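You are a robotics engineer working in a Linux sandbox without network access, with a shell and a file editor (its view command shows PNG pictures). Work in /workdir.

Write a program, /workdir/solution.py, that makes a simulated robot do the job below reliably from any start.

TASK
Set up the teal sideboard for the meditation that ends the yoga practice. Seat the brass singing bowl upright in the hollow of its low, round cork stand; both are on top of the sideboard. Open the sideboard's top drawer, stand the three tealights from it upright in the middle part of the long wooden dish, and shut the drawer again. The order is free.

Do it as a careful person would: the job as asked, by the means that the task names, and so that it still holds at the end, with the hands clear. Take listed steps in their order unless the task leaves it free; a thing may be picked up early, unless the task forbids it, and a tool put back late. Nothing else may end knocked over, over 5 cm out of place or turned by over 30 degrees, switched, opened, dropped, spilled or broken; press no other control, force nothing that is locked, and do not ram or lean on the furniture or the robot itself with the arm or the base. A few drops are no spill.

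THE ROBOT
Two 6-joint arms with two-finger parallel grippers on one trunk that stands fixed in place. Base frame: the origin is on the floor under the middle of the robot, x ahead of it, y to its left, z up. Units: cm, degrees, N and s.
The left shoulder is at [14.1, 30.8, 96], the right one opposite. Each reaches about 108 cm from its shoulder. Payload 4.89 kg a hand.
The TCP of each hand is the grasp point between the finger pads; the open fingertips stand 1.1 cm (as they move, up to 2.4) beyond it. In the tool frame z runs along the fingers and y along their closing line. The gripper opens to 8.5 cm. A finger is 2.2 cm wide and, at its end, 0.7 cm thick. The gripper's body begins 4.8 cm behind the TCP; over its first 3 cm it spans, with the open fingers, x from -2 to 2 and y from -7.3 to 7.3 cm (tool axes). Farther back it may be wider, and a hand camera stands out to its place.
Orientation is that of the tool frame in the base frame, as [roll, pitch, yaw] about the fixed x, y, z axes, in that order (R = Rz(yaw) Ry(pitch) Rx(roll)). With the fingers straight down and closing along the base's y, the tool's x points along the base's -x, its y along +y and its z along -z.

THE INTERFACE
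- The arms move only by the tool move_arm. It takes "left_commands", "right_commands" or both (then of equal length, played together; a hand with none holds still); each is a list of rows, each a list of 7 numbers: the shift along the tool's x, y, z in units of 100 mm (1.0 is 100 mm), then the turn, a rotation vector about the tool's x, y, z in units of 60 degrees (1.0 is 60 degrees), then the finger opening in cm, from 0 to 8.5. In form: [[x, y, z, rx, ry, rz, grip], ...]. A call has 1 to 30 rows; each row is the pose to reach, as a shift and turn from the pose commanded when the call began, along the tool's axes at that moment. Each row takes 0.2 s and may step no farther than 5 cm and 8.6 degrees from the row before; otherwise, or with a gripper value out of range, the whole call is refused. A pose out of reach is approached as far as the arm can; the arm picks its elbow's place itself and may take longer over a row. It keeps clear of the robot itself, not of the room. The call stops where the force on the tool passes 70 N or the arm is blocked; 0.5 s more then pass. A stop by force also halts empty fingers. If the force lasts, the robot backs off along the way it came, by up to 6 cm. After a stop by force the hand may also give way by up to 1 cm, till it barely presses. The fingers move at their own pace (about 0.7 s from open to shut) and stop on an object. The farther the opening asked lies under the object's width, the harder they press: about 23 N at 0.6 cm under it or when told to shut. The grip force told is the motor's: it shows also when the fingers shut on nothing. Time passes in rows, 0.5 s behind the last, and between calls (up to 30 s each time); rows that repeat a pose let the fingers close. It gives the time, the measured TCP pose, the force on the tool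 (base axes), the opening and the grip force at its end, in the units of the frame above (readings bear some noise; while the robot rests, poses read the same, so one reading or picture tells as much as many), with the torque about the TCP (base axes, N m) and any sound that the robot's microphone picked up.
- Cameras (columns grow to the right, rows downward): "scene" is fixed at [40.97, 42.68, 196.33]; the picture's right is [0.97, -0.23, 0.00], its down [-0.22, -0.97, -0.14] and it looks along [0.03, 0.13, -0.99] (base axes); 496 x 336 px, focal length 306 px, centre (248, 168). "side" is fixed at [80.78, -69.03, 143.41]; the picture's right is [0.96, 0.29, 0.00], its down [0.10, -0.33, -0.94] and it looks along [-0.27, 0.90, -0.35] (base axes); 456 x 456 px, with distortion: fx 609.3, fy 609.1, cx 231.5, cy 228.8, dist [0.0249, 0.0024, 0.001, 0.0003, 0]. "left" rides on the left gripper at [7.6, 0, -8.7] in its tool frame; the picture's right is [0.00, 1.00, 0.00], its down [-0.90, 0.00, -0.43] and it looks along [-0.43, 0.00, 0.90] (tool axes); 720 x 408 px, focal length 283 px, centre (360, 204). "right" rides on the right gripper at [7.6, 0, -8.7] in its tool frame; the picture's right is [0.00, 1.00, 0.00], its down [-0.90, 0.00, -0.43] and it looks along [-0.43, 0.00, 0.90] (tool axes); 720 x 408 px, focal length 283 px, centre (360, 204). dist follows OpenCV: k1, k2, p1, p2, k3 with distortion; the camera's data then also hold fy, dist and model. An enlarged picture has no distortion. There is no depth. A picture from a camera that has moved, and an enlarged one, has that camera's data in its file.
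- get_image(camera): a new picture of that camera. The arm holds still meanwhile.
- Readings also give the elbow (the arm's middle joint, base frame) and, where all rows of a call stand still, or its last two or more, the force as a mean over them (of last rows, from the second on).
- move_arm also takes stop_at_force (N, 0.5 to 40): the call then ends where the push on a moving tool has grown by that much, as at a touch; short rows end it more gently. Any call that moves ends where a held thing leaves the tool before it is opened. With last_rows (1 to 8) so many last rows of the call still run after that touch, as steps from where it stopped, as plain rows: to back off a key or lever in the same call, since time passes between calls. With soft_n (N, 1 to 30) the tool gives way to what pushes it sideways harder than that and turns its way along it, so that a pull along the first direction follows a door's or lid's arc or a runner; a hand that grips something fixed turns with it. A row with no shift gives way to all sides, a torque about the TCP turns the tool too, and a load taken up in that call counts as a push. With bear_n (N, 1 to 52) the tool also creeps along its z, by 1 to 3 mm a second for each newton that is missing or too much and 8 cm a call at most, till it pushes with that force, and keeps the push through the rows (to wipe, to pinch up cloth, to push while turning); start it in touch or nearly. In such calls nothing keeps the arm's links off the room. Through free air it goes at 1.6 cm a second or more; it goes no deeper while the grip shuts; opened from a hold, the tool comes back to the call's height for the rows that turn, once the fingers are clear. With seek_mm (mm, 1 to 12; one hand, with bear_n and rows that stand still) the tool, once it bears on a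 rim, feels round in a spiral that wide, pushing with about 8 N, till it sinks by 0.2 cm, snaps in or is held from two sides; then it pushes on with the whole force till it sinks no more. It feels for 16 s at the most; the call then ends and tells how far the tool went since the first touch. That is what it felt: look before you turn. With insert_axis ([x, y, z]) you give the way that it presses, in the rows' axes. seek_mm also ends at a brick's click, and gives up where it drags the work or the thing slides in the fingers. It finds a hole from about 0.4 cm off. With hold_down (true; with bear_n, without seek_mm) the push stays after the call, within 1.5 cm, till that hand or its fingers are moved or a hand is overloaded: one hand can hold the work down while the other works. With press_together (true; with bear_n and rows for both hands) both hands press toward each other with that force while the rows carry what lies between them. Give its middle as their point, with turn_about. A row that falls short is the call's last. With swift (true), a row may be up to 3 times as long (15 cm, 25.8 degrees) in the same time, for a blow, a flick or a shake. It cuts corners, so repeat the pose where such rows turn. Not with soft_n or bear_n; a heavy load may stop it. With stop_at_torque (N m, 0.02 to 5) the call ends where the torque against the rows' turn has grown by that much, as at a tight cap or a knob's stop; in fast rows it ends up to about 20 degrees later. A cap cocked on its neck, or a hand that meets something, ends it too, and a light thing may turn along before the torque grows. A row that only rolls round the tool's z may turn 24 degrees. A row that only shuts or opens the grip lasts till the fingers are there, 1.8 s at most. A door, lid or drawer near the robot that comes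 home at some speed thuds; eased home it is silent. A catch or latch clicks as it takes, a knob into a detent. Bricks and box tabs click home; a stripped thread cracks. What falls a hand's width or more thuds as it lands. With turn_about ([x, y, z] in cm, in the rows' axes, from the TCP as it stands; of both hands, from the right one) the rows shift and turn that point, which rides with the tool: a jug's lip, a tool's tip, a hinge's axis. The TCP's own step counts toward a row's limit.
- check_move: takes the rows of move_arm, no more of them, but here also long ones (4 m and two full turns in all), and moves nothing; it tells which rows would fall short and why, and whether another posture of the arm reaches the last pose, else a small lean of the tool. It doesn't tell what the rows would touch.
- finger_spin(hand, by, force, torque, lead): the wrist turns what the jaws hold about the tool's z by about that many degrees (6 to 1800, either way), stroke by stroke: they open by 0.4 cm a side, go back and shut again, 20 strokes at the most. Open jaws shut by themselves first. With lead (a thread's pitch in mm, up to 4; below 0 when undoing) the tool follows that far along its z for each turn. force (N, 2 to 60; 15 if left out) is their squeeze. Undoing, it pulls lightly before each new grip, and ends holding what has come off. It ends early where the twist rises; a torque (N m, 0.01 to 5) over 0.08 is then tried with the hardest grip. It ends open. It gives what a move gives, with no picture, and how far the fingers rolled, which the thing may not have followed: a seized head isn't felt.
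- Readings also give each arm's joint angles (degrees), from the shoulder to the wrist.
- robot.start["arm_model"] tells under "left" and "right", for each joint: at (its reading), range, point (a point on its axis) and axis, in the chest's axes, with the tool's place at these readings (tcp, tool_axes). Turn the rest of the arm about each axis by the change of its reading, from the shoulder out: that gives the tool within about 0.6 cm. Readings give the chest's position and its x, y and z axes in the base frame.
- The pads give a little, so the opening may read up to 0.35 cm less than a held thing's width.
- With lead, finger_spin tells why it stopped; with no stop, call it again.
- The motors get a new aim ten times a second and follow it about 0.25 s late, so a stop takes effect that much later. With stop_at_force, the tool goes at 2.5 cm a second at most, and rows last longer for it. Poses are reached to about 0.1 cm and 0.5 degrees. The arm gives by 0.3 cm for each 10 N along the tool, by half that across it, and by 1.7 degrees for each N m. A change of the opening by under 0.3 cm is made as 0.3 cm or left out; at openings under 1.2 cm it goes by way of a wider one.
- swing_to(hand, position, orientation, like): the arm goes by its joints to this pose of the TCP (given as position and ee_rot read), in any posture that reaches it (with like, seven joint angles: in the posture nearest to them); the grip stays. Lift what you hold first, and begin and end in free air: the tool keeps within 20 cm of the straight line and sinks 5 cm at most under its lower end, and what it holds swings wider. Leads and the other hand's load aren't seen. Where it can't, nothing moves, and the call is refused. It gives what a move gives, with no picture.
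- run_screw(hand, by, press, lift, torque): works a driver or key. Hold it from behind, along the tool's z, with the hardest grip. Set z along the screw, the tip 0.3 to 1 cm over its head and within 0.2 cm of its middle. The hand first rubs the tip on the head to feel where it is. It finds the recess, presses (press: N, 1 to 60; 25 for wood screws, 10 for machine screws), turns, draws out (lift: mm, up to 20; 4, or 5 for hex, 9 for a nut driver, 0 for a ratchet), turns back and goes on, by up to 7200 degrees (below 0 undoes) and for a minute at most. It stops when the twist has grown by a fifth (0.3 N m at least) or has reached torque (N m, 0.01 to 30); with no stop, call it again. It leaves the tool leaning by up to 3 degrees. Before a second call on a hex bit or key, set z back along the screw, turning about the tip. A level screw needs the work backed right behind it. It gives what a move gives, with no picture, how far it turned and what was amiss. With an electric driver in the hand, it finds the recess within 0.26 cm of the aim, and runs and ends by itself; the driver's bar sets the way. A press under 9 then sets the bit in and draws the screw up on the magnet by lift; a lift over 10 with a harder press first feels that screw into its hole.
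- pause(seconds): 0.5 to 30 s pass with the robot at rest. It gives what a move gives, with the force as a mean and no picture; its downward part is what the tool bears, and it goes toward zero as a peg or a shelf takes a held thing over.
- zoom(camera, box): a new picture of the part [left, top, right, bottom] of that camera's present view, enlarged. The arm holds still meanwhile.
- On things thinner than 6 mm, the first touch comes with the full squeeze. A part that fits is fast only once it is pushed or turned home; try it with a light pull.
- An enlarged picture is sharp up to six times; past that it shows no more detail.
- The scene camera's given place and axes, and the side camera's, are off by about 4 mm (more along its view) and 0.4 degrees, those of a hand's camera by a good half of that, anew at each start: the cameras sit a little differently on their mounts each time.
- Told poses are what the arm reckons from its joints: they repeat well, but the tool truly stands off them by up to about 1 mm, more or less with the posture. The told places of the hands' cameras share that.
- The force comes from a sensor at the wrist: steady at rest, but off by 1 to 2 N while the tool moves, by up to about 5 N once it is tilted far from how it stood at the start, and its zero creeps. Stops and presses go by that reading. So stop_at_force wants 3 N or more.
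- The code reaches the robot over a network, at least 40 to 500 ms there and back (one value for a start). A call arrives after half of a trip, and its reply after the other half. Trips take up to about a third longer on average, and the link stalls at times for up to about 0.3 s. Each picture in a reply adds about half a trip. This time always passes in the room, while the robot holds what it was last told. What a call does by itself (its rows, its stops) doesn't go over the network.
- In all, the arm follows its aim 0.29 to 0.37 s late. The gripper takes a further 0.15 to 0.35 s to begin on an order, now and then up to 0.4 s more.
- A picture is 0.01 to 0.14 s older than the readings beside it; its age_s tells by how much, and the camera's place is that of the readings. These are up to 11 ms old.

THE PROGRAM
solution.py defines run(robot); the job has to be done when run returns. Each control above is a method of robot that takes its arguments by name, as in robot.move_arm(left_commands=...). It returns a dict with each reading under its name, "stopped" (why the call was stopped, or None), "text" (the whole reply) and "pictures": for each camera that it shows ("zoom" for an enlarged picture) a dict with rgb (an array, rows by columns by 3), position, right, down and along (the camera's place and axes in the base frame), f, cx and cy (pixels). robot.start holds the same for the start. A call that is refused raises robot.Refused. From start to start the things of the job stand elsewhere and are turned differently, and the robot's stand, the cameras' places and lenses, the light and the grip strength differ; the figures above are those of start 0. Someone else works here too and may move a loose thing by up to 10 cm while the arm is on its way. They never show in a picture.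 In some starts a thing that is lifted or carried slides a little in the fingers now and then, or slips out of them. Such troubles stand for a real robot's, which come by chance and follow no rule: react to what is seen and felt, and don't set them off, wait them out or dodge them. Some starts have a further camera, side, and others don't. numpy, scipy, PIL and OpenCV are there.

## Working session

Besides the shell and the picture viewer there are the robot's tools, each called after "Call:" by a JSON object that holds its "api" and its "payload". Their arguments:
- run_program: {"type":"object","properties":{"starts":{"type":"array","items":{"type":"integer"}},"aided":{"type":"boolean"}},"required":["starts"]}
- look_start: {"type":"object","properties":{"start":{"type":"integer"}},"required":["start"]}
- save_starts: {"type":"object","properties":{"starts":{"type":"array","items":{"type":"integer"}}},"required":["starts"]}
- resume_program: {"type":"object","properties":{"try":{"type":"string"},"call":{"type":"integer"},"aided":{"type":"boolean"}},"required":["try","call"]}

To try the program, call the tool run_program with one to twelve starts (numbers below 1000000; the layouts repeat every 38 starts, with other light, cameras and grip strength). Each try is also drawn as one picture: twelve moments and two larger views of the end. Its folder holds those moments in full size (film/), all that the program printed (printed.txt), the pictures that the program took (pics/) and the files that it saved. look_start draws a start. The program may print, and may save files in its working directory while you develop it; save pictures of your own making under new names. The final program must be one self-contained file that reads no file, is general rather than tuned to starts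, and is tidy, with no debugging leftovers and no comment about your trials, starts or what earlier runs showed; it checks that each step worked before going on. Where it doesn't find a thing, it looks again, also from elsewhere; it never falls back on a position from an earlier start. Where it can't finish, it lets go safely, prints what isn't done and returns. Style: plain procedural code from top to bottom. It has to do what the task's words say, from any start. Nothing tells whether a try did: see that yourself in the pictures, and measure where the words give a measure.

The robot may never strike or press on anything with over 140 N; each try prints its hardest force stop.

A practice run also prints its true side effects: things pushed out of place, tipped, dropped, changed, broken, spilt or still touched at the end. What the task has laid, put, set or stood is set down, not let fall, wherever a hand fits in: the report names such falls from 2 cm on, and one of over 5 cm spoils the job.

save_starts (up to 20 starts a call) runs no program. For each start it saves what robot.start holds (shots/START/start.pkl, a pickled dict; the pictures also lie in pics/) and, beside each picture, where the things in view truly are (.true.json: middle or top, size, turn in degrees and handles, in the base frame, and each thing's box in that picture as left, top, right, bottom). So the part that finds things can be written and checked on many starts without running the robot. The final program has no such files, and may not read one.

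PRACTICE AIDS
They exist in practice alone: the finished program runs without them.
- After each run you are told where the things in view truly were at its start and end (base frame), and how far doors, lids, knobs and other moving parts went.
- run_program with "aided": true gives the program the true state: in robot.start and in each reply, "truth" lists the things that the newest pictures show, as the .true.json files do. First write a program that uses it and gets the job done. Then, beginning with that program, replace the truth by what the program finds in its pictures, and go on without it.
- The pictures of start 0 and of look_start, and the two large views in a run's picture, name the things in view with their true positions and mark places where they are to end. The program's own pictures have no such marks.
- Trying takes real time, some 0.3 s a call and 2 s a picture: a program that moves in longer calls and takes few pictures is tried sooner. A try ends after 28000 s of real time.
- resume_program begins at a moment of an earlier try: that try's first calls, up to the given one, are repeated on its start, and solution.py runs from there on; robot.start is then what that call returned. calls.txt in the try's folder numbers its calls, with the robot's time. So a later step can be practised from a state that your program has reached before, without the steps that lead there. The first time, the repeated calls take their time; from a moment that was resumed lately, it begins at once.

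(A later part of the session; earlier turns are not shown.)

```bash
cd /workdir; cat src/e_task.py
```

```text
# ---------------------------------------------------------------- the drawer

def drawer_hand(job):
    """The hand that can draw the knob all the way without folding its arm against the trunk."""
    wrist = spot(job, -DRAWER_TRAVEL - 15, 0, 0)
    return min(HANDS, key=lambda hand: abs(gap(job["arms"][hand]["base"], wrist) - 50))


def knob_pose(job, back=0.0):
    """The grasp of the knob, swung about the knob's axis as far as keeps the wrist off the other arm's shoulder."""
    hand, inward, drawn = drawer_hand(job), toward(job["yaw"]), spot(job, -DRAWER_TRAVEL - 0.5, 0, KNOB_Z)
    for swing in range(0, 35, 5):
        pose = turned(pose_at(drawn, job["yaw"], 38), (swing if hand == "right" else -swing) * inward, drawn)
        if gap(backed(pose, 8 + job["arms"][hand]["tool"]), job["arms"][other_hand(hand)]["base"]) > 27.5:
            break
    return backed(shifted(pose, (DRAWER_TRAVEL - job["opened"]) * inward), back)


def look_into_drawer(robot, job, hand, depth, tilt):
    travel(robot, job, hand, pose_at(spot(job, depth, 0, CARRY_Z), job["yaw"], tilt), 8.5, CARRY_Z)
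    view = look(robot, job, hand)
    job["opened"] = find_opening(view, job) or job["opened"]
    return view


def locate_knob(robot, job):
    hand = work_with(robot, job, drawer_hand(job))
    guess = job["knob"]
    for side, breadth in ((0, 8), (15, 25), (-15, 25)):
        travel(robot, job, hand, pose_at(spot(job, -20, side, CROSSING_Z), job["yaw"], 35), 8.5)
        knob = find_knob(look(robot, job, hand), job, guess, (breadth, 4))
        if knob is not None:
            job["knob"] = knob
            travel(robot, job, hand, knob_pose(job, 8), KNOB_OPENING)
            knob = find_knob(look(robot, job, hand), job, knob, (2, 2))
        job["knob"] = guess if knob is None else knob
        if knob is not None:
            return
    raise Setback("the top drawer's knob is not to be seen")


def look_at_knob(robot, job, hand):
    """Notes how far the drawer stands open, by its knob or else from above. The knob's way also tells the sideboard's yaw."""
    knob = find_knob(look(robot, job, hand), job, spot(job, -job["opened"], 0, KNOB_Z), (3, 4))
    if knob is None:
        look_into_drawer(robot, job, hand, -12, -25)
        travel(robot, job, hand, knob_pose(job, 8), KNOB_OPENING)
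        return
    if depth_of(job, knob) < -0.8 * DRAWER_TRAVEL:
        job["yaw"] += wrapped(bearing(job["knob"] - knob) - job["yaw"])
    job["opened"] = -depth_of(job, knob)


def slide_drawer(robot, job, opened):
    """Takes the knob, eases the drawer out or home until it meets its stop, and sees where it stands."""
    hand = work_with(robot, job, drawer_hand(job))
    if np.linalg.norm(where(job, hand)[:3] - knob_pose(job, 8)[:3]) > 3:
        travel(robot, job, hand, knob_pose(job, 8), KNOB_OPENING)
        look_at_knob(robot, job, hand)
    move(robot, job, hand, knob_pose(job, 4), KNOB_OPENING)
    move(robot, job, hand, knob_pose(job), pace=0.4, stop_at_force=6)
    if abs(grip(robot, job, hand, 0.0) - 2 * KNOB_RADIUS) < 0.5:
        begin, way = where(job, hand), opened - job["opened"]
        pull = -np.sign(way) * toward(job["yaw"])
        try:
            if move(robot, job, hand, shifted(begin, max(abs(way) - 1.5, 0) * pull), pace=1.1, stop_at_force=20, soft_n=4):
                move(robot, job, hand, shifted(where(job, hand), 3 * pull), pace=0.08, stop_at_force=8)
        finally:
            job["opened"] += depth_of(job, begin) - depth_of(job, where(job, hand))
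    grip(robot, job, hand, KNOB_OPENING)
    move(robot, job, hand, backed(where(job, hand), 8), pace=2)
    look_at_knob(robot, job, hand)
    if abs(job["opened"] - opened) > (1.5 if opened else 0.5):
        raise Setback(f"the drawer stands {job['opened']:.1f} cm open")


def open_drawer(robot, job):
    slide_drawer(robot, job, DRAWER_TRAVEL)


def shut_drawer(robot, job):
    slide_drawer(robot, job, 0.0)


# ---------------------------------------------------------------- the tealights

def dish_axes(job):
    return toward(job["dish"][3]), toward(job["dish"][3] + 90)


def dish_point(job, along, across=0.0):
    """The middle of the top of a tealight that stands in the dish."""
    return at_height(job["dish"][:3] + np.array([along, across]) @ dish_axes(job), DISH_FLOOR_Z + LIGHT_HEIGHT)


def in_slot(job, place):
    """Whether a tealight in the dish stands where one was set down."""
    return any(abs(place[0] - slot) < 1.3 for slot in job["slots"]) and abs(place[1]) < 0.9


def stood_places(job):
    return [place for place in job["in dish"] if in_slot(job, place)]


def look_into_dish(robot, job, hand, view, expected):
    """Notes the tealights in the dish, along and across it. Looks again from elsewhere where fewer show than expected."""
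    job["in dish"] = []
    for side in (None, side_of(job, job["dish"])):
        view = locate(robot, job, hand, "dish", view if side is None else overview(robot, job, hand, side))
        lights = find_lights(view, dish_point(job, 0), dish_axes(job), (14, 2.5))
        if len(lights) > len(job["in dish"]):
            job["in dish"] = [dish_axes(job) @ (light - job["dish"][:3]) for light in lights]
        if len(job["in dish"]) >= expected:
            return


def drawer_plane(job, height):
    """The middle, the axes and the half sizes of a level plane at a height over the drawer's floor."""
    return spot(job, 17.5 - job["opened"], 0, DRAWER_FLOOR_Z + height), level_axes(job), (12, DRAWER_HALF_WIDTH - 1)


def loose_lights(robot, job, hand):
    """Tealights that are still to be stood: those astray in the dish, else those in the drawer, else any on the top."""
    lights = [dish_point(job, *place) for place in job["in dish"] if not in_slot(job, place)]
    for depth, tilt in ((-12, -25), (-18, 15)):
        if not lights:
            view = look_into_drawer(robot, job, hand, depth, tilt)
            lights = find_lights(view, *drawer_plane(job, LIGHT_HEIGHT))
    for side in (5, 20):
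        if not lights:
            lights = find_lights(overview(robot, job, hand, side), spot(job, 17, 10, TOP_Z + LIGHT_HEIGHT), level_axes(job), (16, 22), 10, 0.75)
            lights = [light for light in lights if distances(light, [dish_block(job["dish"])]) > 0]
    return lights


def light_pose(light, heading, tilt):
    """The grasp of a tealight, given by the middle of its top, with the fingertips just off the ground."""
    along = tool_axes(pose_at(light, heading, tilt))[:, 2]
    tip_height = 0.25 + 1.1 * abs(np.sin(np.radians(tilt)))
    tip = light + (1.1 - LIGHT_HEIGHT) * UP + along * (1.1 - tip_height) / -along[2]
    return pose_at(tip - fingertip(2 * LIGHT_RADIUS) * along, heading, tilt)


def holding_pose(point, heading, tilt, offset):
    """The pose that has a point of the tool frame at a given place."""
    pose = pose_at(point, heading, tilt)
    return shifted(pose, -tool_axes(pose) @ offset)


def slot_pose(job, hand, along, tilt, offset):
    """The pose that stands a held tealight in the dish, fingers closing along it, and the lean that its reach asks for."""
    point, options = dish_point(job, along), []
    for turn in (90, -90):
        pose = holding_pose(point, job["dish"][3] + turn, tilt, offset)
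        lean = lean_for(job, hand, shifted(pose, 2 * UP), 0.6)
        pose = turned(pose, lean, point - LIGHT_HEIGHT * UP)
        twist = abs(posture(job, hand, pose)[2])
        options.append((np.linalg.norm(lean) + (twist / 200 if twist < 165 else 90), pose))
    return min(options, key=lambda option: option[0])[::-1]


def free_slot(job):
    """The place along the dish's middle part that is farthest from the tealights already stood."""
    stood = [place[0] for place in stood_places(job)]
    return max(np.linspace(-DISH_MIDDLE, DISH_MIDDLE, 61), key=lambda along: min([abs(along - other) for other in stood], default=0))


def best_grasp(job, hand, light, others, tilts):
    """The roomiest grasp of a tealight that keeps it in the camera's sight, and how much room that leaves."""
    points = np.vstack([hand_points(LIGHT_OPENING), np.linspace(0.2, 0.9, 8)[:, None] * CAMERA])
    blocks, best = room_blocks(job, others), (-np.inf, -np.inf, None)
    for heading, tilt in product(np.arange(0, 360, 10) + job["yaw"], tilts):
        pose = light_pose(light, heading, tilt)
        if reachable(job, hand, pose, 1.0):
            room = clearance(pose, points, blocks)
            score = min(room, 1.0) - abs(tilt) / 200 - abs(posture(job, hand, pose)[2]) / 2000
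            if score > best[0]:
                best = (score, room, pose)
    return best[1:]


def light_near(robot, job, hand, light, tolerance):
    """Looks afresh at a tealight, which has to be near its known place. Gives its place and the view."""
    view = look(robot, job, hand)
    seen = find_lights(view, light, level_axes(job), (1.5, 1.5), 1)
    if not seen or gap(seen[0], light) > tolerance:
        raise Setback("the tealight is not where it was")
    return seen[0], view


def drawing_stances(job, hand, point, blocks):
    """The best headings, tilts and rolls at which the shut fingertips reach a point in the drawer, with their merits."""
    points, stances = hand_points(0.0), []
    for heading, tilt, roll in product(np.arange(0, 360, 10) + job["yaw"], (-45, -35, -25, -10, 0, 25, 35, 45), (-40, -25, -15, 0, 15, 25, 40)):
        pose = touch_pose(point, heading, tilt, roll)
        if np.hypot(tilt, roll) > 20 and reachable(job, hand, pose, 0.8):
            room = arm_clearance(job, hand, pose, points, blocks)
            if room > -0.2:
                stances.append((min(room, 1.2) - abs(np.hypot(tilt, roll) - 35) / 100 - abs(roll) / 100, (heading, tilt, roll)))
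    return sorted(stances, reverse=True)


def roomy_places(job, z):
    """Places in the open drawer at which the hand has room for a grasp."""
    return [spot(job, depth - job["opened"], side, z) for depth in (11, 13, 15, 17) for side in (-6, -3, 0, 3, 6)]


def draw_light(robot, job, hand, light, others, places):
    """Draws a tealight over the drawer's floor toward the best of some places."""
    way, points, blocks = np.linspace(0.3, 1, 6)[:, None], hand_points(0.0), room_blocks(job, others)
    point = light + 0.4 * toward(bearing(np.mean(places, axis=0) - light))
    best = (-np.inf, None, None)
    for (merit, stance), place, share in product(drawing_stances(job, hand, point, blocks), places, (1.0, 0.5)):
        shift = share * (place - light)
        crowding = max([0.0] + [5 - np.linalg.norm(light + way * shift - other, axis=1).min() for other in others])
        merit -= crowding + abs(gap(place, light) - 4) / 8 + (1 - share) * 0.8
        if merit > best[0]:
            poses = np.linspace(touch_pose(point, *stance), touch_pose(point + shift, *stance), 3)
            rooms = [min(arm_clearance(job, hand, pose, points, blocks), 1.0) for pose in poses]
            merit -= rooms[0] - min(rooms)
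            if merit > best[0] and min(rooms) > -0.2 and passable(job, hand, poses):
                best = (merit, poses[0], shift)
    _, pose, shift = best
    if pose is None:
        raise Setback("there is no room for the hand at the tealight")
    travel(robot, job, hand, shifted(pose, 11 * UP), 0.0, CARRY_Z)
    drag(robot, job, hand, pose, shift)


def tip_rolled_light(robot, job, hand):
    """Tips a tealight that a fall has left on its rim in the drawer onto one of its faces. False where there is none."""
    rolled = find_rolled_light(look_into_drawer(robot, job, hand, -12, -25), *drawer_plane(job, 0))
    if rolled is None:
        return False
    light, axis = rolled
    inward = np.mean(roomy_places(job, light[2]), axis=0) - light
    draw_light(robot, job, hand, light, [], [light + np.copysign(4, inward @ axis) * axis])
    return True


def pinch_light(robot, job, hand):
    if grip(robot, job, hand, LIGHT_SQUEEZE) < LIGHT_HELD:
        raise Setback("the fingers missed the tealight")
    job["held"], job["back"] = "light", where(job, hand)


def take_light(robot, job, hand, light, pose):
    """Picks a tealight up. Gives the middle of its top in the tool frame, and whether it is upright."""
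    travel(robot, job, hand, shifted(pose, 10 * UP), LIGHT_OPENING, CARRY_Z)
    move(robot, job, hand, shifted(pose, 3.5 * UP), pace=0.6, stop_at_force=5)
    light, _ = light_near(robot, job, hand, light, 1.0)
    pose = light_pose(light, pose[3], pose[4])
    move(robot, job, hand, shifted(pose, 2.5 * UP), stop_at_force=5)
    if not move(robot, job, hand, pose, pace=0.25, stop_at_force=4) and where(job, hand)[2] > pose[2] + 0.5:
        raise Setback("the hand met something on its way to the tealight")
    seen, view = light_near(robot, job, hand, light, 0.5)
    upright = shows_wick(robot, hand, view, seen)
    pinch_light(robot, job, hand)
    rise(robot, job, hand, CARRY_Z)
    return tool_axes(pose).T @ (light - job["back"][:3]), upright


def turning_place(job, hand):
    """A place on the runner past an end of the dish, and a heading, at which the hand has room to lean both ways."""
    points, blocks = hand_points(LIGHT_OPENING), dish_blocks(job["dish"]) + bowl_blocks(job)
    for along, end, turn in product((20, 22, 24, 26), (-1, 1), (90, -90)):
        light, heading = spot(job, 3.2, side_of(job, job["dish"]) + end * along, TOP_Z + LIGHT_HEIGHT), job["yaw"] + turn
        poses = [light_pose(light, heading, tilt) for tilt in QUARTER_TURN]
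        if passable(job, hand, poses) and all(clearance(pose, points, blocks) > 1.2 for pose in poses):
            return light, heading
    raise Setback("there is no room to turn the tealight over")


def lay_light(robot, job, hand, pose):
    """Sets the held tealight down at a pose. The open fingers stay round it, so that it cannot roll away."""
    job["back"] = pose
    move(robot, job, hand, shifted(pose, 1.5 * UP), pace=1.0, stop_at_force=5)
    if not set_down(robot, job, hand, pose[2] - 0.7) or not holding(job, hand):
        raise Setback("the tealight does not come down on the top")
    grip(robot, job, hand, LIGHT_OPENING)
    job["held"] = None
    move(robot, job, hand, shifted(pose, 0.8 * UP))


def turn_light_over(robot, job, hand, tilt, offset):
    """Turns the held tealight over on the top, first onto its rim and then onto its base. Gives its place and a grasp of it."""
    light, heading = turning_place(job, hand)
    travel(robot, job, hand, shifted(holding_pose(light, heading, tilt, offset), 4 * UP), height=CARRY_Z)
    lay_light(robot, job, hand, holding_pose(light, heading, tilt, offset))
    flat, on_rim = (at_height(light, TOP_Z + height) for height in (LIGHT_HEIGHT / 2, LIGHT_RADIUS))
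    for middles, aside in (((flat, on_rim), -0.63), ((on_rim, flat), 0.63)):
        offset = np.array([aside, 0, fingertip(2 * LIGHT_RADIUS) - 0.42])
        before, after = (holding_pose(middle, heading, lean, offset) for middle, lean in zip(middles, QUARTER_TURN))
        move(robot, job, hand, shifted(before, 0.8 * UP))
< truncated lines 297-300 >
...bot, job, hand, shifted(pose, 3 * UP))
        lay_light(robot, job, hand, after)
    return light, light_pose(light, heading, tilt)


def lower_into_dish(robot, job, hand, tilt, offset):
    """Brings the held tealight down on the dish's floor; False where the dish had moved or something else was felt."""
    travel(robot, job, hand, leaned(job, hand, at_height(slot_pose(job, hand, 0, tilt, offset)[0], CROSSING_Z)), height=CARRY_Z)
    locate(robot, job, hand, "dish", look(robot, job, hand))
    goal, _ = slot_pose(job, hand, free_slot(job), tilt, offset)
    travel(robot, job, hand, leaned(job, hand, shifted(goal, 6 * UP)), height=CARRY_Z)
    if not move(robot, job, hand, shifted(goal, 2 * UP), pace=0.5, stop_at_force=4):
        return False
    seen = find_on_top(look(robot, job, hand), job, "dish")
    if seen is None or np.any(np.abs(dish_axes(job) @ (seen - job["dish"])[:3]) > (1.5, 0.6)):
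        return False
    return set_down(robot, job, hand, goal[2] - 0.7) and where(job, hand)[2] < goal[2] + 1.4


def stand_one_light(robot, job, hand):
    """Carries a tealight to the dish or, where none can be grasped, draws one clear of the drawer's walls."""
    lights = loose_lights(robot, job, hand)
    if not lights:
        raise Setback("no further tealight is to be seen")
    leans = {tilt: slot_pose(job, hand, free_slot(job), tilt, UP)[1] for tilt in range(-15, 16, 5)}
    tilts = [tilt for tilt, lean in leans.items() if lean < min(leans.values()) + 2]
    stood = [dish_point(job, *place) for place in stood_places(job)]
    others = [stood + [other for other in lights if other is not light] for light in lights]
    grasps = [best_grasp(job, hand, light, near, tilts) for light, near in zip(lights, others)]
    choice = int(np.argmax([room for room, _ in grasps]))
    light, (room, pose) = lights[choice], grasps[choice]
    awkward, job["tried"] = job["tried"] is not None and gap(job["tried"], light) < 1, light
    if light[2] < TOP_Z and (room < 0.5 or awkward):
        job["tried"] = None
        return draw_light(robot, job, hand, light, others[choice], roomy_places(job, light[2]))
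    if room < -0.2:
        raise Setback("there is no room for the hand at the tealight")
    offset, upright = take_light(robot, job, hand, light, pose)
    if light[2] < TOP_Z:
        move(robot, job, hand, pose_at(spot(job, -8, 0, CARRY_Z), slot_pose(job, hand, 0, pose[4], offset)[0][3], pose[4]))
    if not upright:
        offset, upright = take_light(robot, job, hand, *turn_light_over(robot, job, hand, pose[4], offset))
    if not upright:
        raise Setback("the tealight is still upside down")
    for _ in range(3):
        if lower_into_dish(robot, job, hand, pose[4], offset):
            job["slots"].append(free_slot(job))
            release(robot, job, hand)
            return look_into_dish(robot, job, hand, look(robot, job, hand), len(stood) + 1)
        if not holding(job, hand):
            raise Setback("the tealight has left the fingers")
    raise Setback("the tealight does not come down in the dish")


def stand_lights(robot, job):
    hand = work_with(robot, job, nearest_hand(job, spot(job, -12, 0, 0), job["dish"]))
    look_into_dish(robot, job, hand, overview(robot, job, hand, side_of(job, job["dish"])), len(stood_places(job)))
    for _ in range(12):
        if len(stood_places(job)) < 3:
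            if job["opened"] < DRAWER_TRAVEL - 2.5:
                open_drawer(robot, job)
            work_with(robot, job, hand)
            if not (job["dropped"] and tip_rolled_light(robot, job, hand)):
                stand_one_light(robot, job, hand)


# ---------------------------------------------------------------- the bowl

def rim_pose(bowl, heading, tilt):
    """The grasp of the bowl's wall, given the state of its rim."""
    axes = tool_axes(pose_at(bowl[:3], heading, tilt))
    return pose_at(placed(BOWL_WALL_RADIUS * axes[:, 1] - 1.7 * UP, bowl) - 0.53 * axes[:, 2], heading, tilt)


def seat_of(job):
    """The state of the seated bowl's rim."""
    return np.array([*job["stand"][:2], SEAT_Z + BOWL_HEIGHT, 0, 0, 0])


def beside_stand(job):
    """The state of the bowl's rim at a place from which the hand's camera sees all of the stand."""
    return at_height(shifted(seat_of(job), 16 * toward(job["yaw"] + 100)), TOP_Z + BOWL_HEIGHT)


def far_stance(job, hand, poses_at, opening, blocks):
    """A heading and tilt that lean the hand away from the mirror and suit all of a step's poses."""
    points = hand_points(opening)
    for turn, tilt in sorted(product(range(-50, 51, 5), range(-20, -46, -5)), key=lambda s: abs(s[0]) / 2 + abs(s[1] + 30)):
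        heading = job["yaw"] + 145 + turn
        poses = poses_at(heading, tilt)
        if passable(job, hand, poses) and all(clearance(pose, points, blocks) > 1.0 for pose in poses):
            return heading, tilt
    raise Setback("the place is out of reach")


def stand_shift(job):
    return -max(depth_of(job, job["stand"]) - job["free depth"], 0) * toward(job["yaw"])


def stand_poses(job, heading, tilt):
    """From where the hand sees the stand, where it touches it, and where it leaves it."""
    touch = touch_pose(job["stand"][:3] - toward(job["yaw"]), heading, tilt)
    return [pose_at(at_height(job["stand"][:3] + 8 * toward(heading), CROSSING_Z), heading, tilt),
            touch, at_height(touch, CROSSING_Z), shifted(touch, stand_shift(job))]


def ready_stand(robot, job, hand):
    """The mirror's frame hangs too low for the seated bowl, so a stand close under it is drawn out a little."""
    for _ in range(5):
        stance = far_stance(job, hand, lambda heading, tilt: stand_poses(job, heading, tilt), 0.0,
                            furniture_blocks(job) + dish_blocks(job["dish"]) + bowl_blocks(job))
        travel(robot, job, hand, stand_poses(job, *stance)[0], 8.5)
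        confirm(robot, job, hand, "stand", 4.0)
        job["free depth"] = max(job["free depth"], depth_of(job, job["stand"]) - STAND_LEEWAY)
        if depth_of(job, job["stand"]) < job["free depth"] + 0.35:
            return
        drag(robot, job, hand, stand_poses(job, *stance)[1], stand_shift(job))
        job["stand"] = shifted(job["stand"], stand_shift(job))
    raise Setback("the stand stays under the mirror's frame")


def bowl_tilt(job):
    return np.hypot(*job["bowl"][4:])


def take_bowl(robot, job, hand):
    """Pinches the bowl's wall and draws it from under the mirror's frame. Gives the way from the TCP to the middle of its rim."""
    job["bowl"][4:] = 0
    heading, tilt = far_stance(job, hand, lambda heading, tilt: [rim_pose(shifted(rim, lift * UP), heading, tilt)
                                                                 for rim in (job["bowl"], seat_of(job)) for lift in (0, BOWL_LIFT + 0.5)],
                               BOWL_OPENING, furniture_blocks(job) + dish_blocks(job["dish"]))
    travel(robot, job, hand, shifted(rim_pose(job["bowl"], heading, tilt), 9 * UP), BOWL_OPENING)
    for height, tolerance in ((4.5, 3.0), (0.0, 1.0)):
        confirm(robot, job, hand, "bowl", tolerance)
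        job["bowl"][4:] *= bowl_tilt(job) > UPRIGHT
        rim, pose = job["bowl"], rim_pose(job["bowl"], heading, tilt)
        move(robot, job, hand, at_height(pose, where(job, hand)[2]))
        if not move(robot, job, hand, shifted(pose, height * UP), pace=0.4, stop_at_force=4):
            raise Setback("the hand met something on its way to the bowl")
    seen = find_on_top(look(robot, job, hand), job, "bowl")
    if seen is None or gap(seen, rim) > 0.8:
        raise Setback("the bowl is not between the fingers")
    if grip(robot, job, hand, 0.0) < BOWL_HELD:
        raise Setback("the fingers missed the bowl")
    job["held"], job["back"] = "bowl", pose
    way = depth_of(job, rim) - (FREE_DEPTH - 0.75)
    if way > 0 and gap(rim, job["stand"]) > STAND_RADIUS:
        move(robot, job, hand, shifted(pose, 0.3 * UP))
        job["back"] = shifted(pose, -way * toward(job["yaw"]))
        move(robot, job, hand, shifted(job["back"], 0.3 * UP), pace=0.5, stop_at_force=8)
    return rotation_of(rim).inv().apply(rim[:3] - pose[:3])


def carry_bowl(robot, job, hand, goal):
    if not move(robot, job, hand, goal, pace=0.8, stop_at_force=12):
        raise Setback("the bowl met something on its way" if holding(job, hand) else "the bowl has left the fingers")


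def bring_bowl_beside_stand(robot, job, hand, to_rim):
    """Lifts the bowl, brings it upright beside the stand and gives the view that shows the stand in its place."""
    upright = turned(job["back"], [*-job["bowl"][4:], 0], job["back"][:3])
    aside = np.concatenate([beside_stand(job)[:3] - to_rim, upright[3:]])
    for goal in (at_height(where(job, hand), aside[2] + BOWL_LIFT), shifted(aside, BOWL_LIFT * UP)):
        carry_bowl(robot, job, hand, goal)
        if job["now"][hand + "_width"] < BOWL_FIRM:
            raise Setback("the bowl has slid in the fingers")
    if gap(job["bowl"], job["stand"]) < BOWL_RADIUS + STAND_RADIUS - 3:
        job["back"] = aside
    job["bowl"], view = shifted(beside_stand(job), BOWL_LIFT * UP), look(robot, job, hand)
    stand = find_on_top(view, job, "stand")
    if stand is None:
        raise Setback("the stand is not where it was")
    if gap(stand, job["stand"]) > 0.6:
        job["stand"] = stand
    if depth_of(job, job["stand"]) > job["free depth"] + 0.7:
        raise Setback("the stand is too close to the mirror's frame")
    return view


def seating_pose(view, job, hand, to_rim):
    """The pose that has the bowl in the hollow, judged by a view of how far it has sagged or slid in the pinch."""
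    pose = where(job, hand)
    guesses = [np.array([*(pose[:3] + to_rim - drop * UP), 0, 0, 0]) for drop in (0.3, 1.8)]
    fits = [fit_outline(view, brassy(view), [shape_of("bowl")], guess, [0.6, 0.6, 1, 0, 1, 1], 25, 0.12) for guess in guesses]
    rim, _, share = max(fits, key=lambda fit: fit[2])
    middle, seat_middle = (placed(-BOWL_HEIGHT / 2 * UP, state) for state in (rim if share > 0.5 else guesses[0], seat_of(job)))
    goal = shifted(pose, seat_middle - middle)
    return turned(goal, lean_for(job, hand, shifted(goal, 2 * UP), 0.2), seat_middle)


def lower_into_stand(robot, job, hand, goal):
    """Lowers the bowl until the stand bears its weight; the hollow centres the two on each other."""
    if not move(robot, job, hand, shifted(goal, 2.0 * UP), pace=0.3, stop_at_force=5):
        raise Setback("the bowl does not come down in the stand")
    hanging = job["now"][hand + "_ft_force"][2]
    set_down(robot, job, hand, goal[2] - 0.8)
    while job["now"][hand + "_ft_force"][2] < hanging + BOWL_WEIGHT + 1.5:
        pose = where(job, hand)
        if pose[2] < goal[2] - 2.0 or not holding(job, hand):
            raise Setback("the stand does not take the bowl's weight")
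        move(robot, job, hand, shifted(pose, -0.25 * UP))


def seat_bowl(robot, job):
    hand = work_with(robot, job, nearest_hand(job, job["bowl"], job["stand"]))
    view = overview(robot, job, hand, OVERVIEW_SIDES[0])
    for name in ("dish", "bowl"):
        locate(robot, job, hand, name, view)
    if gap(job["bowl"], job["stand"]) > BOWL_RADIUS + STAND_RADIUS - 3:
        ready_stand(robot, job, hand)
    to_rim = take_bowl(robot, job, hand)
    view = bring_bowl_beside_stand(robot, job, hand, to_rim)
    over = at_height(seating_pose(view, job, hand, to_rim), where(job, hand)[2])
    carry_bowl(robot, job, hand, shifted(over, -1.5 * toward(job["yaw"])))
    seat, goal = seat_of(job), seating_pose(look(robot, job, hand), job, hand, to_rim)
    lower_into_stand(robot, job, hand, goal)
    release(robot, job, hand)
    rise(robot, job, hand, goal[2] + 9)
    job["bowl"] = seat
    confirm(robot, job, hand, "bowl", 1.5)
    if abs(job["bowl"][2] - seat[2]) > 0.5 or bowl_tilt(job) > UPRIGHT:
        raise Setback("the bowl does not sit upright in the hollow")
    job["seated"] = True


# ---------------------------------------------------------------- the whole job

def let_go(robot, job):
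    """Puts back what the working hand holds, opens it and takes it clear."""
    hand = job["hand"]
    if holding(job, hand):
        try:
            height = CARRY_Z if job["held"] == "light" else job["back"][2] + BOWL_LIFT
            if gap(where(job, hand), job["back"]) > 0.5:
                travel(robot, job, hand, at_height(job["back"], height), height=height)
        except (Setback, robot.Refused):
            pass
        set_down(robot, job, hand, min(where(job, hand)[2], job["back"][2] + 2) - 3.5)
    job["dropped"] = job["dropped"] or (job["held"] == "light" and not holding(job, hand))
    release(robot, job, hand)


def attempt(robot, job, step, tries):
    for _ in range(tries):
        try:
            step(robot, job)
            return True
        except (Setback, robot.Refused) as trouble:
            print(f"Setback: {trouble}.")
        try:
            let_go(robot, job)
        except (Setback, robot.Refused) as trouble:
            print(f"Setback: {trouble}.")
    return False


def inspect(robot, job):
    """A last look over the top, to see that the tealights and the bowl are still where they were put."""
    hand = work_with(robot, job, nearest_hand(job, job["dish"], job["stand"]))
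    view = locate(robot, job, hand, "bowl", overview(robot, job, hand, OVERVIEW_SIDES[0]))
    job["seated"] = job["seated"] and gap(job["bowl"], job["stand"]) < 3.0
    look_into_dish(robot, job, hand, view, 3)


def retire(robot, job):
    for hand in (job["hand"], *HANDS):
        rest(robot, job, hand)


def left_undone(job):
    stood = len(stood_places(job))
    parts = {f"only {stood} of the 3 tealights stand in the dish's middle part": stood >= 3,
             "the top drawer is not shut": job["opened"] <= 0.5,
             "the singing bowl is not seated in its stand": job["seated"]}
    return [words for words, done in parts.items() if not done]


def run(robot):
    job = {"now": robot.start, "arms": {hand: arm_measures(robot.start, hand) for hand in HANDS}, "opening": dict.fromkeys(HANDS, 8.5),
           "hand": "left", "held": None, "dropped": False, "opened": 0.0, "slots": [], "in dish": [], "tried": None,
           "free depth": FREE_DEPTH, "seated": False}
    job["mounts"] = {hand: mount_error(view_of(robot.start["pictures"][hand]), where(job, hand)) for hand in HANDS}
    found = attempt(robot, job, survey, 2) and attempt(robot, job, locate_knob, 2)
    for _ in range(2):
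        if found and left_undone(job):
            if len(stood_places(job)) < 3 and attempt(robot, job, open_drawer, 3):
                attempt(robot, job, stand_lights, 6)
            if job["opened"] > 0.5:
                attempt(robot, job, shut_drawer, 3)
            if not job["seated"]:
                attempt(robot, job, seat_bowl, 5)
            attempt(robot, job, inspect, 2)
    attempt(robot, job, retire, 2)
    for words in left_undone(job):
        print(f"Not done: {words}.")
```

```bash
cd /workdir; ls runs/039_start131; cat runs/039_start131/printed.txt; tail -120 runs/039_start131/trace.txt | cut -c1-200
```

```text
calls.txt
film
film.png
log.pkl
pics
printed.txt
solution.py
trace.txt
Setback: dropped.
Setback: the tealight is not where it was.
Setback: dropped.
Setback: no further tealight is to be seen.
Setback: no further tealight is to be seen.
Setback: the right arm does not reach.
Setback: no further tealight is to be seen.
Setback: no further tealight is to be seen.
Setback: no further tealight is to be seen.
Setback: no further tealight is to be seen.
Setback: no further tealight is to be seen.
Setback: no further tealight is to be seen.
Setback: no further tealight is to be seen.
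Not done: only 2 of the 3 tealights stand in the dish's middle part.
285 t 591.2 r 5 [68.85, 9.85, 131.61, -2.6, 25.0, 6.4] uv (-0.05, 19.84) F [0.5, -0.3, -0.9] w 8.53 {}  right hand out of reach, approached as far as the arm can: row 5 (row 5: joint 3 at its end (1 i
286 t 593.1 r 6 [68.93, 0.42, 130.03, 0.1, 18.1, 0.1] uv (0.04, 10.41) F [0.7, -0.3, -0.4] w 8.53 {} 
287 look overview/stand_lights
   F dish [83.13, 0.39, 95.55, -90.19, 0.0, 0.0] ERR [0.11, -0.07, -0.19]
   F lights [[83.11, -5.59, 92.95], [83.35, 6.37, 92.95]] ERR [[0.01, -0.09], [0.05, -0.13]] true [([83.3, 6.5, 92.1], 0), ([72.1, -21.5, 91.4], 0), ([83.1, -5.5, 92.1], 0)]
288 t 595.2 r 5 [64.86, 0.45, 130.02, 0.1, 18.1, 0.1] uv (-4.03, 10.44) F [0.5, -0.4, -0.7] w 8.53 {} 
289 t 598.2 r 12 [56.85, -10.08, 100.05, -0.1, -24.9, 0.1] uv (-12.02, -0.1) F [0.0, -0.4, -0.3] w 8.53 {} 
290 look look_into_drawer/tip_rolled_light
   F rolled [] [([72.1, -21.5, 91.4], 0), ([83.1, -5.5, 92.1], 0)]
291 t 600.2 r 4 [56.94, -9.99, 99.95, -0.3, -25.1, -0.4] uv (-11.93, -0.01) F [0.3, 1.1, 0.9] w 8.53 {} 
292 look look_into_drawer/loose_lights
   F lights [] ERR [] true [([72.1, -21.5, 91.4], 0), ([83.1, -5.5, 92.1], 0)]
293 t 603.2 r 9 [50.8, -9.96, 100.07, 0.2, 15.0, -0.1] uv (-18.07, 0.01) F [1.4, 0.3, -0.7] w 8.53 {} 
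294 look look_into_drawer/loose_lights
   F lights [] ERR [] true [([72.1, -21.5, 91.4], 0), ([83.1, -5.5, 92.1], 0)]
295 t 605.9 r 5 [50.85, -10.02, 104.01, 0.2, 14.9, -0.1] uv (-18.02, -0.05) F [0.6, -0.2, -0.1] w 8.53 {} 
296 t 609.0 r 12 [68.77, -5.11, 130.05, -0.5, 18.2, 0.4] uv (-0.11, 4.88) F [0.0, 0.4, 0.3] w 8.53 {} 
297 look overview/loose_lights
   F lights [[83.57, -5.58, 92.15], [83.82, 6.56, 92.15]] ERR [[0.47, -0.08], [0.52, 0.06]] true [([83.3, 6.5, 92.1], 0), ([72.1, -21.5, 91.4], 0), ([83.1, -5.5, 92.1], 0)]
298 t 611.6 r 7 [68.9, 10.02, 129.93, -2.2, 24.4, 6.1] uv (0.0, 20.01) F [0.0, -1.0, 0.0] w 8.53 {} 
299 look overview/loose_lights
   F lights [[83.6, -5.82, 92.15], [83.83, 6.36, 92.15]] ERR [[0.5, -0.32], [0.53, -0.14]] true [([83.3, 6.5, 92.1], 0), ([72.1, -21.5, 91.4], 0), ([83.1, -5.5, 92.1], 0)]
## Setback: no further tealight is to be seen.
300 t 613.8 r 5 [68.76, 9.94, 131.59, -2.2, 24.9, 6.3] uv (-0.14, 19.93) F [0.5, -0.6, -0.4] w 8.53 {}  right hand out of reach, approached as far as the arm can: row 5 (row 5: joint 3 at its end (1 i
301 t 615.6 r 6 [68.94, 0.3, 129.96, 0.0, 18.2, 0.3] uv (0.05, 10.29) F [0.0, -0.4, -0.9] w 8.53 {} 
302 look overview/stand_lights
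   F dish [83.16, 0.37, 95.55, -90.12, 0.0, 0.0] ERR [0.13, -0.04, -0.12]
   F lights [[83.15, -5.62, 92.95], [83.39, 6.34, 92.95]] ERR [[0.05, -0.12], [0.09, -0.16]] true [([83.3, 6.5, 92.1], 0), ([72.1, -21.5, 91.4], 0), ([83.1, -5.5, 92.1], 0)]
303 t 617.6 r 5 [64.87, 0.39, 129.97, 0.0, 18.2, 0.2] uv (-4.02, 10.38) F [0.3, 0.0, 0.4] w 8.53 {} 
304 t 620.7 r 12 [56.8, -10.06, 100.11, -0.1, -25.4, -0.3] uv (-12.07, -0.08) F [0.0, 0.0, -0.4] w 8.53 {} 
305 look look_into_drawer/tip_rolled_light
   F rolled [] [([72.1, -21.5, 91.4], 0), ([83.1, -5.5, 92.1], 0)]
306 t 622.8 r 4 [56.83, -9.97, 100.01, 0.1, -25.1, 0.2] uv (-12.04, 0.01) F [-1.0, -0.6, 0.3] w 8.53 {} 
307 look look_into_drawer/loose_lights
   F lights [] ERR [] true [([72.1, -21.5, 91.4], 0), ([83.1, -5.5, 92.1], 0)]
308 t 625.8 r 9 [50.87, -10.0, 100.0, -0.3, 15.4, 0.1] uv (-18.0, -0.03) F [0.9, -0.3, 0.2] w 8.53 {} 
309 look look_into_drawer/loose_lights
   F lights [] ERR [] true [([72.1, -21.5, 91.4], 0), ([83.1, -5.5, 92.1], 0)]
310 t 628.5 r 5 [50.89, -9.93, 103.92, -0.2, 15.3, 0.1] uv (-17.98, 0.04) F [-0.4, -0.4, -0.7] w 8.53 {} 
311 t 631.6 r 12 [68.8, -4.97, 129.93, 0.0, 17.8, -0.4] uv (-0.08, 5.02) F [0.5, -0.3, -0.5] w 8.53 {} 
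312 look overview/loose_lights
   F lights [[83.58, -5.57, 92.15], [83.83, 6.59, 92.15]] ERR [[0.48, -0.07], [0.53, 0.09]] true [([83.3, 6.5, 92.1], 0), ([72.1, -21.5, 91.4], 0), ([83.1, -5.5, 92.1], 0)]
313 t 634.2 r 7 [68.92, 10.1, 130.11, -2.4, 24.9, 6.6] uv (0.02, 20.09) F [0.9, -0.3, -0.7] w 8.53 {} 
314 look overview/loose_lights
   F lights [[83.55, -5.84, 92.15], [83.82, 6.35, 92.15]] ERR [[0.45, -0.34], [0.52, -0.15]] true [([83.3, 6.5, 92.1], 0), ([72.1, -21.5, 91.4], 0), ([83.1, -5.5, 92.1], 0)]
## Setback: no further tealight is to be seen.
315 t 636.4 r 5 [68.88, 9.94, 131.75, -2.5, 25.1, 6.8] uv (-0.02, 19.93) F [0.9, 0.3, -0.4] w 8.53 {}  right hand out of reach, approached as far as the arm can: row 5 (row 5: joint 3 at its end (1 is
316 t 638.3 r 6 [68.91, 0.41, 130.03, -0.0, 18.4, 0.2] uv (0.02, 10.4) F [0.1, -0.4, -0.5] w 8.53 {} 
317 look overview/stand_lights
   F dish [83.13, 0.4, 95.55, -90.18, 0.0, 0.0] ERR [0.1, -0.07, -0.18]
   F lights [[83.13, -5.59, 92.95], [83.36, 6.37, 92.95]] ERR [[0.03, -0.09], [0.06, -0.13]] true [([83.3, 6.5, 92.1], 0), ([72.1, -21.5, 91.4], 0), ([83.1, -5.5, 92.1], 0)]
318 t 640.4 r 5 [64.8, 0.37, 130.05, -0.0, 18.4, 0.1] uv (-4.09, 10.36) F [0.8, -1.5, -0.2] w 8.53 {} 
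319 t 643.4 r 12 [56.74, -10.03, 100.05, -0.4, -25.3, 0.1] uv (-12.13, -0.05) F [-0.4, -0.4, 0.3] w 8.53 {} 
320 look look_into_drawer/tip_rolled_light
   F rolled [] [([72.1, -21.5, 91.4], 0), ([83.1, -5.5, 92.1], 0)]
321 t 645.4 r 4 [56.89, -9.98, 99.97, 0.0, -24.8, -0.2] uv (-11.98, -0.0) F [0.0, -0.8, -0.1] w 8.53 {} 
322 look look_into_drawer/loose_lights
   F lights [] ERR [] true [([72.1, -21.5, 91.4], 0), ([83.1, -5.5, 92.1], 0)]
323 t 648.5 r 9 [50.89, -9.94, 100.07, 0.0, 15.0, -0.3] uv (-17.98, 0.03) F [0.3, -0.7, -0.3] w 8.53 {} 
324 look look_into_drawer/loose_lights
   F lights [] ERR [] true [([72.1, -21.5, 91.4], 0), ([83.1, -5.5, 92.1], 0)]
325 t 651.2 r 5 [50.88, -9.95, 103.97, 0.0, 14.9, -0.3] uv (-17.99, 0.02) F [-0.1, -0.5, -0.3] w 8.53 {} 
326 t 654.3 r 12 [68.89, -5.06, 129.97, -0.1, 17.6, 0.0] uv (0.01, 4.93) F [-0.1, -0.7, -0.7] w 8.53 {} 
327 look overview/loose_lights
   F lights [[83.64, -5.58, 92.15], [83.89, 6.62, 92.15]] ERR [[0.54, -0.08], [0.59, 0.12]] true [([83.3, 6.5, 92.1], 0), ([72.1, -21.5, 91.4], 0), ([83.1, -5.5, 92.1], 0)]
328 t 656.9 r 7 [68.84, 10.01, 130.08, -2.3, 24.9, 6.5] uv (-0.06, 20.0) F [0.6, -1.0, -0.3] w 8.53 {} 
329 look overview/loose_lights
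   F lights [[83.83, 6.36, 92.15], [83.58, -5.84, 92.15]] ERR [[0.53, -0.14], [0.48, -0.34]] true [([83.3, 6.5, 92.1], 0), ([72.1, -21.5, 91.4], 0), ([83.1, -5.5, 92.1], 0)]
## Setback: no further tealight is to be seen.
330 t 659.2 r 5 [68.72, 9.88, 132.06, -2.3, 25.3, 6.9] uv (-0.18, 19.87) F [0.6, 0.1, 0.3] w 8.53 {} 
331 t 661.1 r 6 [69.0, 0.46, 130.2, -0.1, 18.0, -0.1] uv (0.11, 10.45) F [0.6, 0.1, -0.3] w 8.53 {} 
332 look overview/stand_lights
   F dish [83.14, 0.42, 95.55, -90.23, 0.0, 0.0] ERR [0.08, -0.06, -0.23]
   F lights [[83.14, -5.58, 92.95], [83.36, 6.4, 92.95]] ERR [[0.04, -0.08], [0.06, -0.1]] true [([83.3, 6.5, 92.1], 0), ([72.1, -21.5, 91.4], 0), ([83.1, -5.5, 92.1], 0)]
333 t 663.1 r 5 [64.86, 0.53, 130.11, -0.1, 18.0, -0.1] uv (-4.03, 10.52) F [0.0, -0.3, -0.3] w 8.53 {} 
334 t 666.1 r 12 [56.79, -10.11, 100.11, -0.1, -25.0, -0.2] uv (-12.08, -0.13) F [-0.2, -0.3, 0.6] w 8.53 {} 
335 look look_into_drawer/tip_rolled_light
   F rolled [] [([72.1, -21.5, 91.4], 0), ([83.1, -5.5, 92.1], 0)]
336 t 668.2 r 4 [56.85, -10.01, 99.97, -0.1, -24.9, -0.3] uv (-12.02, -0.03) F [0.3, -0.6, 1.2] w 8.53 {} 
337 look look_into_drawer/loose_lights
   F lights [] ERR [] true [([72.1, -21.5, 91.4], 0), ([83.1, -5.5, 92.1], 0)]
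338 t 671.2 r 9 [50.91, -9.89, 100.03, -0.4, 14.7, 0.5] uv (-17.96, 0.08) F [0.4, 0.0, -1.0] w 8.53 {} 
339 look look_into_drawer/loose_lights
   F lights [] ERR [] true [([72.1, -21.5, 91.4], 0), ([83.1, -5.5, 92.1], 0)]
340 t 674.0 r 5 [50.93, -9.87, 103.99, -0.4, 14.7, 0.5] uv (-17.94, 0.1) F [0.0, -0.2, -0.1] w 8.53 {} 
341 t 676.9 r 11 [68.9, -4.93, 130.02, -0.2, 18.2, -0.3] uv (0.02, 5.06) F [0.5, -0.7, 0.1] w 8.53 {} 
342 look overview/loose_lights
   F lights [[83.63, -5.61, 92.15], [83.86, 6.59, 92.15]] ERR [[0.53, -0.11], [0.56, 0.09]] true [([83.3, 6.5, 92.1], 0), ([72.1, -21.5, 91.4], 0), ([83.1, -5.5, 92.1], 0)]
343 t 679.5 r 7 [68.76, 10.04, 129.94, -2.1, 24.7, 6.3] uv (-0.14, 20.03) F [0.0, -0.7, 0.5] w 8.53 {} 
344 look overview/loose_lights
   F lights [[83.85, 6.35, 92.15], [83.63, -5.83, 92.15]] ERR [[0.55, -0.15], [0.53, -0.33]] true [([83.3, 6.5, 92.1], 0), ([72.1, -21.5, 91.4], 0), ([83.1, -5.5, 92.1], 0)]
## Setback: no further tealight is to be seen.
345 t 681.9 r 5 [68.64, 9.95, 131.8, -2.2, 24.9, 6.5] uv (-0.26, 19.94) F [0.1, -0.4, -1.0] w 8.53 {} 
346 t 687.1 r 23 [49.1, -66.94, 125.47, 0.0, -0.1, 0.1] uv (-19.72, -56.97) F [0.5, 0.3, -0.3] w 8.53 {} 
347 t 692.6 l 24 [40.08, -10.07, 104.2, 0.3, 37.8, 0.0] uv (-28.79, -0.11) F [-1.5, 0.9, -0.5] w 5.99 {} 
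348 t 695.5 l 11 [39.9, -9.98, 86.31, -0.1, 38.2, -0.3] uv (-28.97, -0.02) F [-1.6, 0.2, 0.0] w 5.99 {} 
349 look look_at_knob/slide_drawer
   F knob [44.9, -9.95, 80.0] ERR [-0.3, 0.05, 0.0]
350 t 697.1 l 4 [41.84, -9.92, 83.14, -0.1, 38.1, -0.1] uv (-27.03, 0.03) F [-1.4, 0.1, -0.4] w 5.99 {} 
351 t 700.2 l 12 [44.48, -9.95, 79.96, -0.1, 38.1, -0.1] uv (-24.39, 0.0) F [-1.3, -0.1, -0.4] w 6.05 {'stop_at_force': 6} 
352 t 701.8 l 2 [44.49, -10.0, 80.02, 0.1, 37.9, -0.1] uv (-24.38, -0.05) F [-0.4, -4.1, -0.7] w 3.67 {} 
353 t 711.5 l 22 [66.88, -10.03, 79.94, -0.2, 37.8, 0.0] uv (-1.99, -0.04) F [-4.8, -3.1, -0.6] w 3.67 {'stop_at_force': 20, 'soft_n': 4} 
354 t 716.2 l 20 [68.29, -10.01, 79.92, -0.1, 37.9, -0.1] uv (-0.58, -0.02) F [-4.4, -4.0, -0.5] w 3.67 {'stop_at_force': 8} 
355 t 718.5 l 21 [68.61, -10.03, 79.94, -0.1, 37.7, -0.1] uv (-0.26, -0.04) F [-1.9, -1.3, -0.5] w 3.67 {'stop_at_force': 8} stopped in row 9 (left hand): the force on the tool changed by as much as w
356 t 720.0 l 2 [68.66, -9.96, 79.92, -0.5, 37.9, 0.5] uv (-0.21, 0.03) F [-1.6, 0.3, -0.4] w 5.99 {} 
357 t 722.0 l 7 [63.74, -9.97, 86.27, -0.5, 37.9, 0.5] uv (-5.13, 0.01) F [-1.1, -0.3, -0.9] w 6.05 {} 
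358 look look_at_knob/slide_drawer
   F knob [68.84, -10.0, 80.0] ERR [-0.36, -0.0, 0.0]
359 t 725.2 l 11 [63.71, -9.93, 104.02, -0.5, 37.9, 0.5] uv (-5.16, 0.05) F [-1.4, 0.0, -0.8] w 6.05 {} 
360 t 728.2 l 12 [68.85, 10.11, 129.89, 0.1, 17.9, -0.3] uv (-0.06, 20.1) F [-0.9, -0.2, -0.5] w 8.53 {} 
361 look overview/inspect
   F dish [82.84, 0.57, 95.55, -90.17, 0.0, 0.0] ERR [-0.06, -0.36, -0.17]
   F lights [[83.07, 6.43, 92.95], [82.92, -5.51, 92.95]] ERR [[-0.23, -0.07], [-0.18, -0.01]] true [([83.3, 6.5, 92.1], 0), ([72.1, -21.5, 91.4], 0), ([83.1, -5.5, 92.1], 0)]
362 t 730.5 l 6 [68.93, 0.48, 130.01, -0.1, 18.2, 0.3] uv (0.04, 10.47) F [-0.5, 0.1, -0.5] w 8.53 {} 
363 look overview/look_into_dish
   F dish [82.82, 0.49, 95.55, -90.11, 0.0, 0.0] ERR [0.01, -0.38, -0.11]
   F lights [[82.88, -5.55, 92.95], [83.06, 6.39, 92.95]] ERR [[-0.22, -0.05], [-0.24, -0.11]] true [([83.3, 6.5, 92.1], 0), ([72.1, -21.5, 91.4], 0), ([83.1, -5.5, 92.1], 0)]
364 t 732.5 l 5 [64.88, 0.44, 130.01, -0.1, 18.2, 0.3] uv (-4.01, 10.42) F [-0.1, 0.2, -0.4] w 8.53 {} 
365 t 737.4 l 21 [48.9, 66.99, 124.83, -0.1, -0.0, -0.4] uv (-20.1, 76.95) F [0.2, -0.8, -0.3] w 8.53 {} 
## Not done: only 2 of the 3 tealights stand in the dish's middle part.
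```

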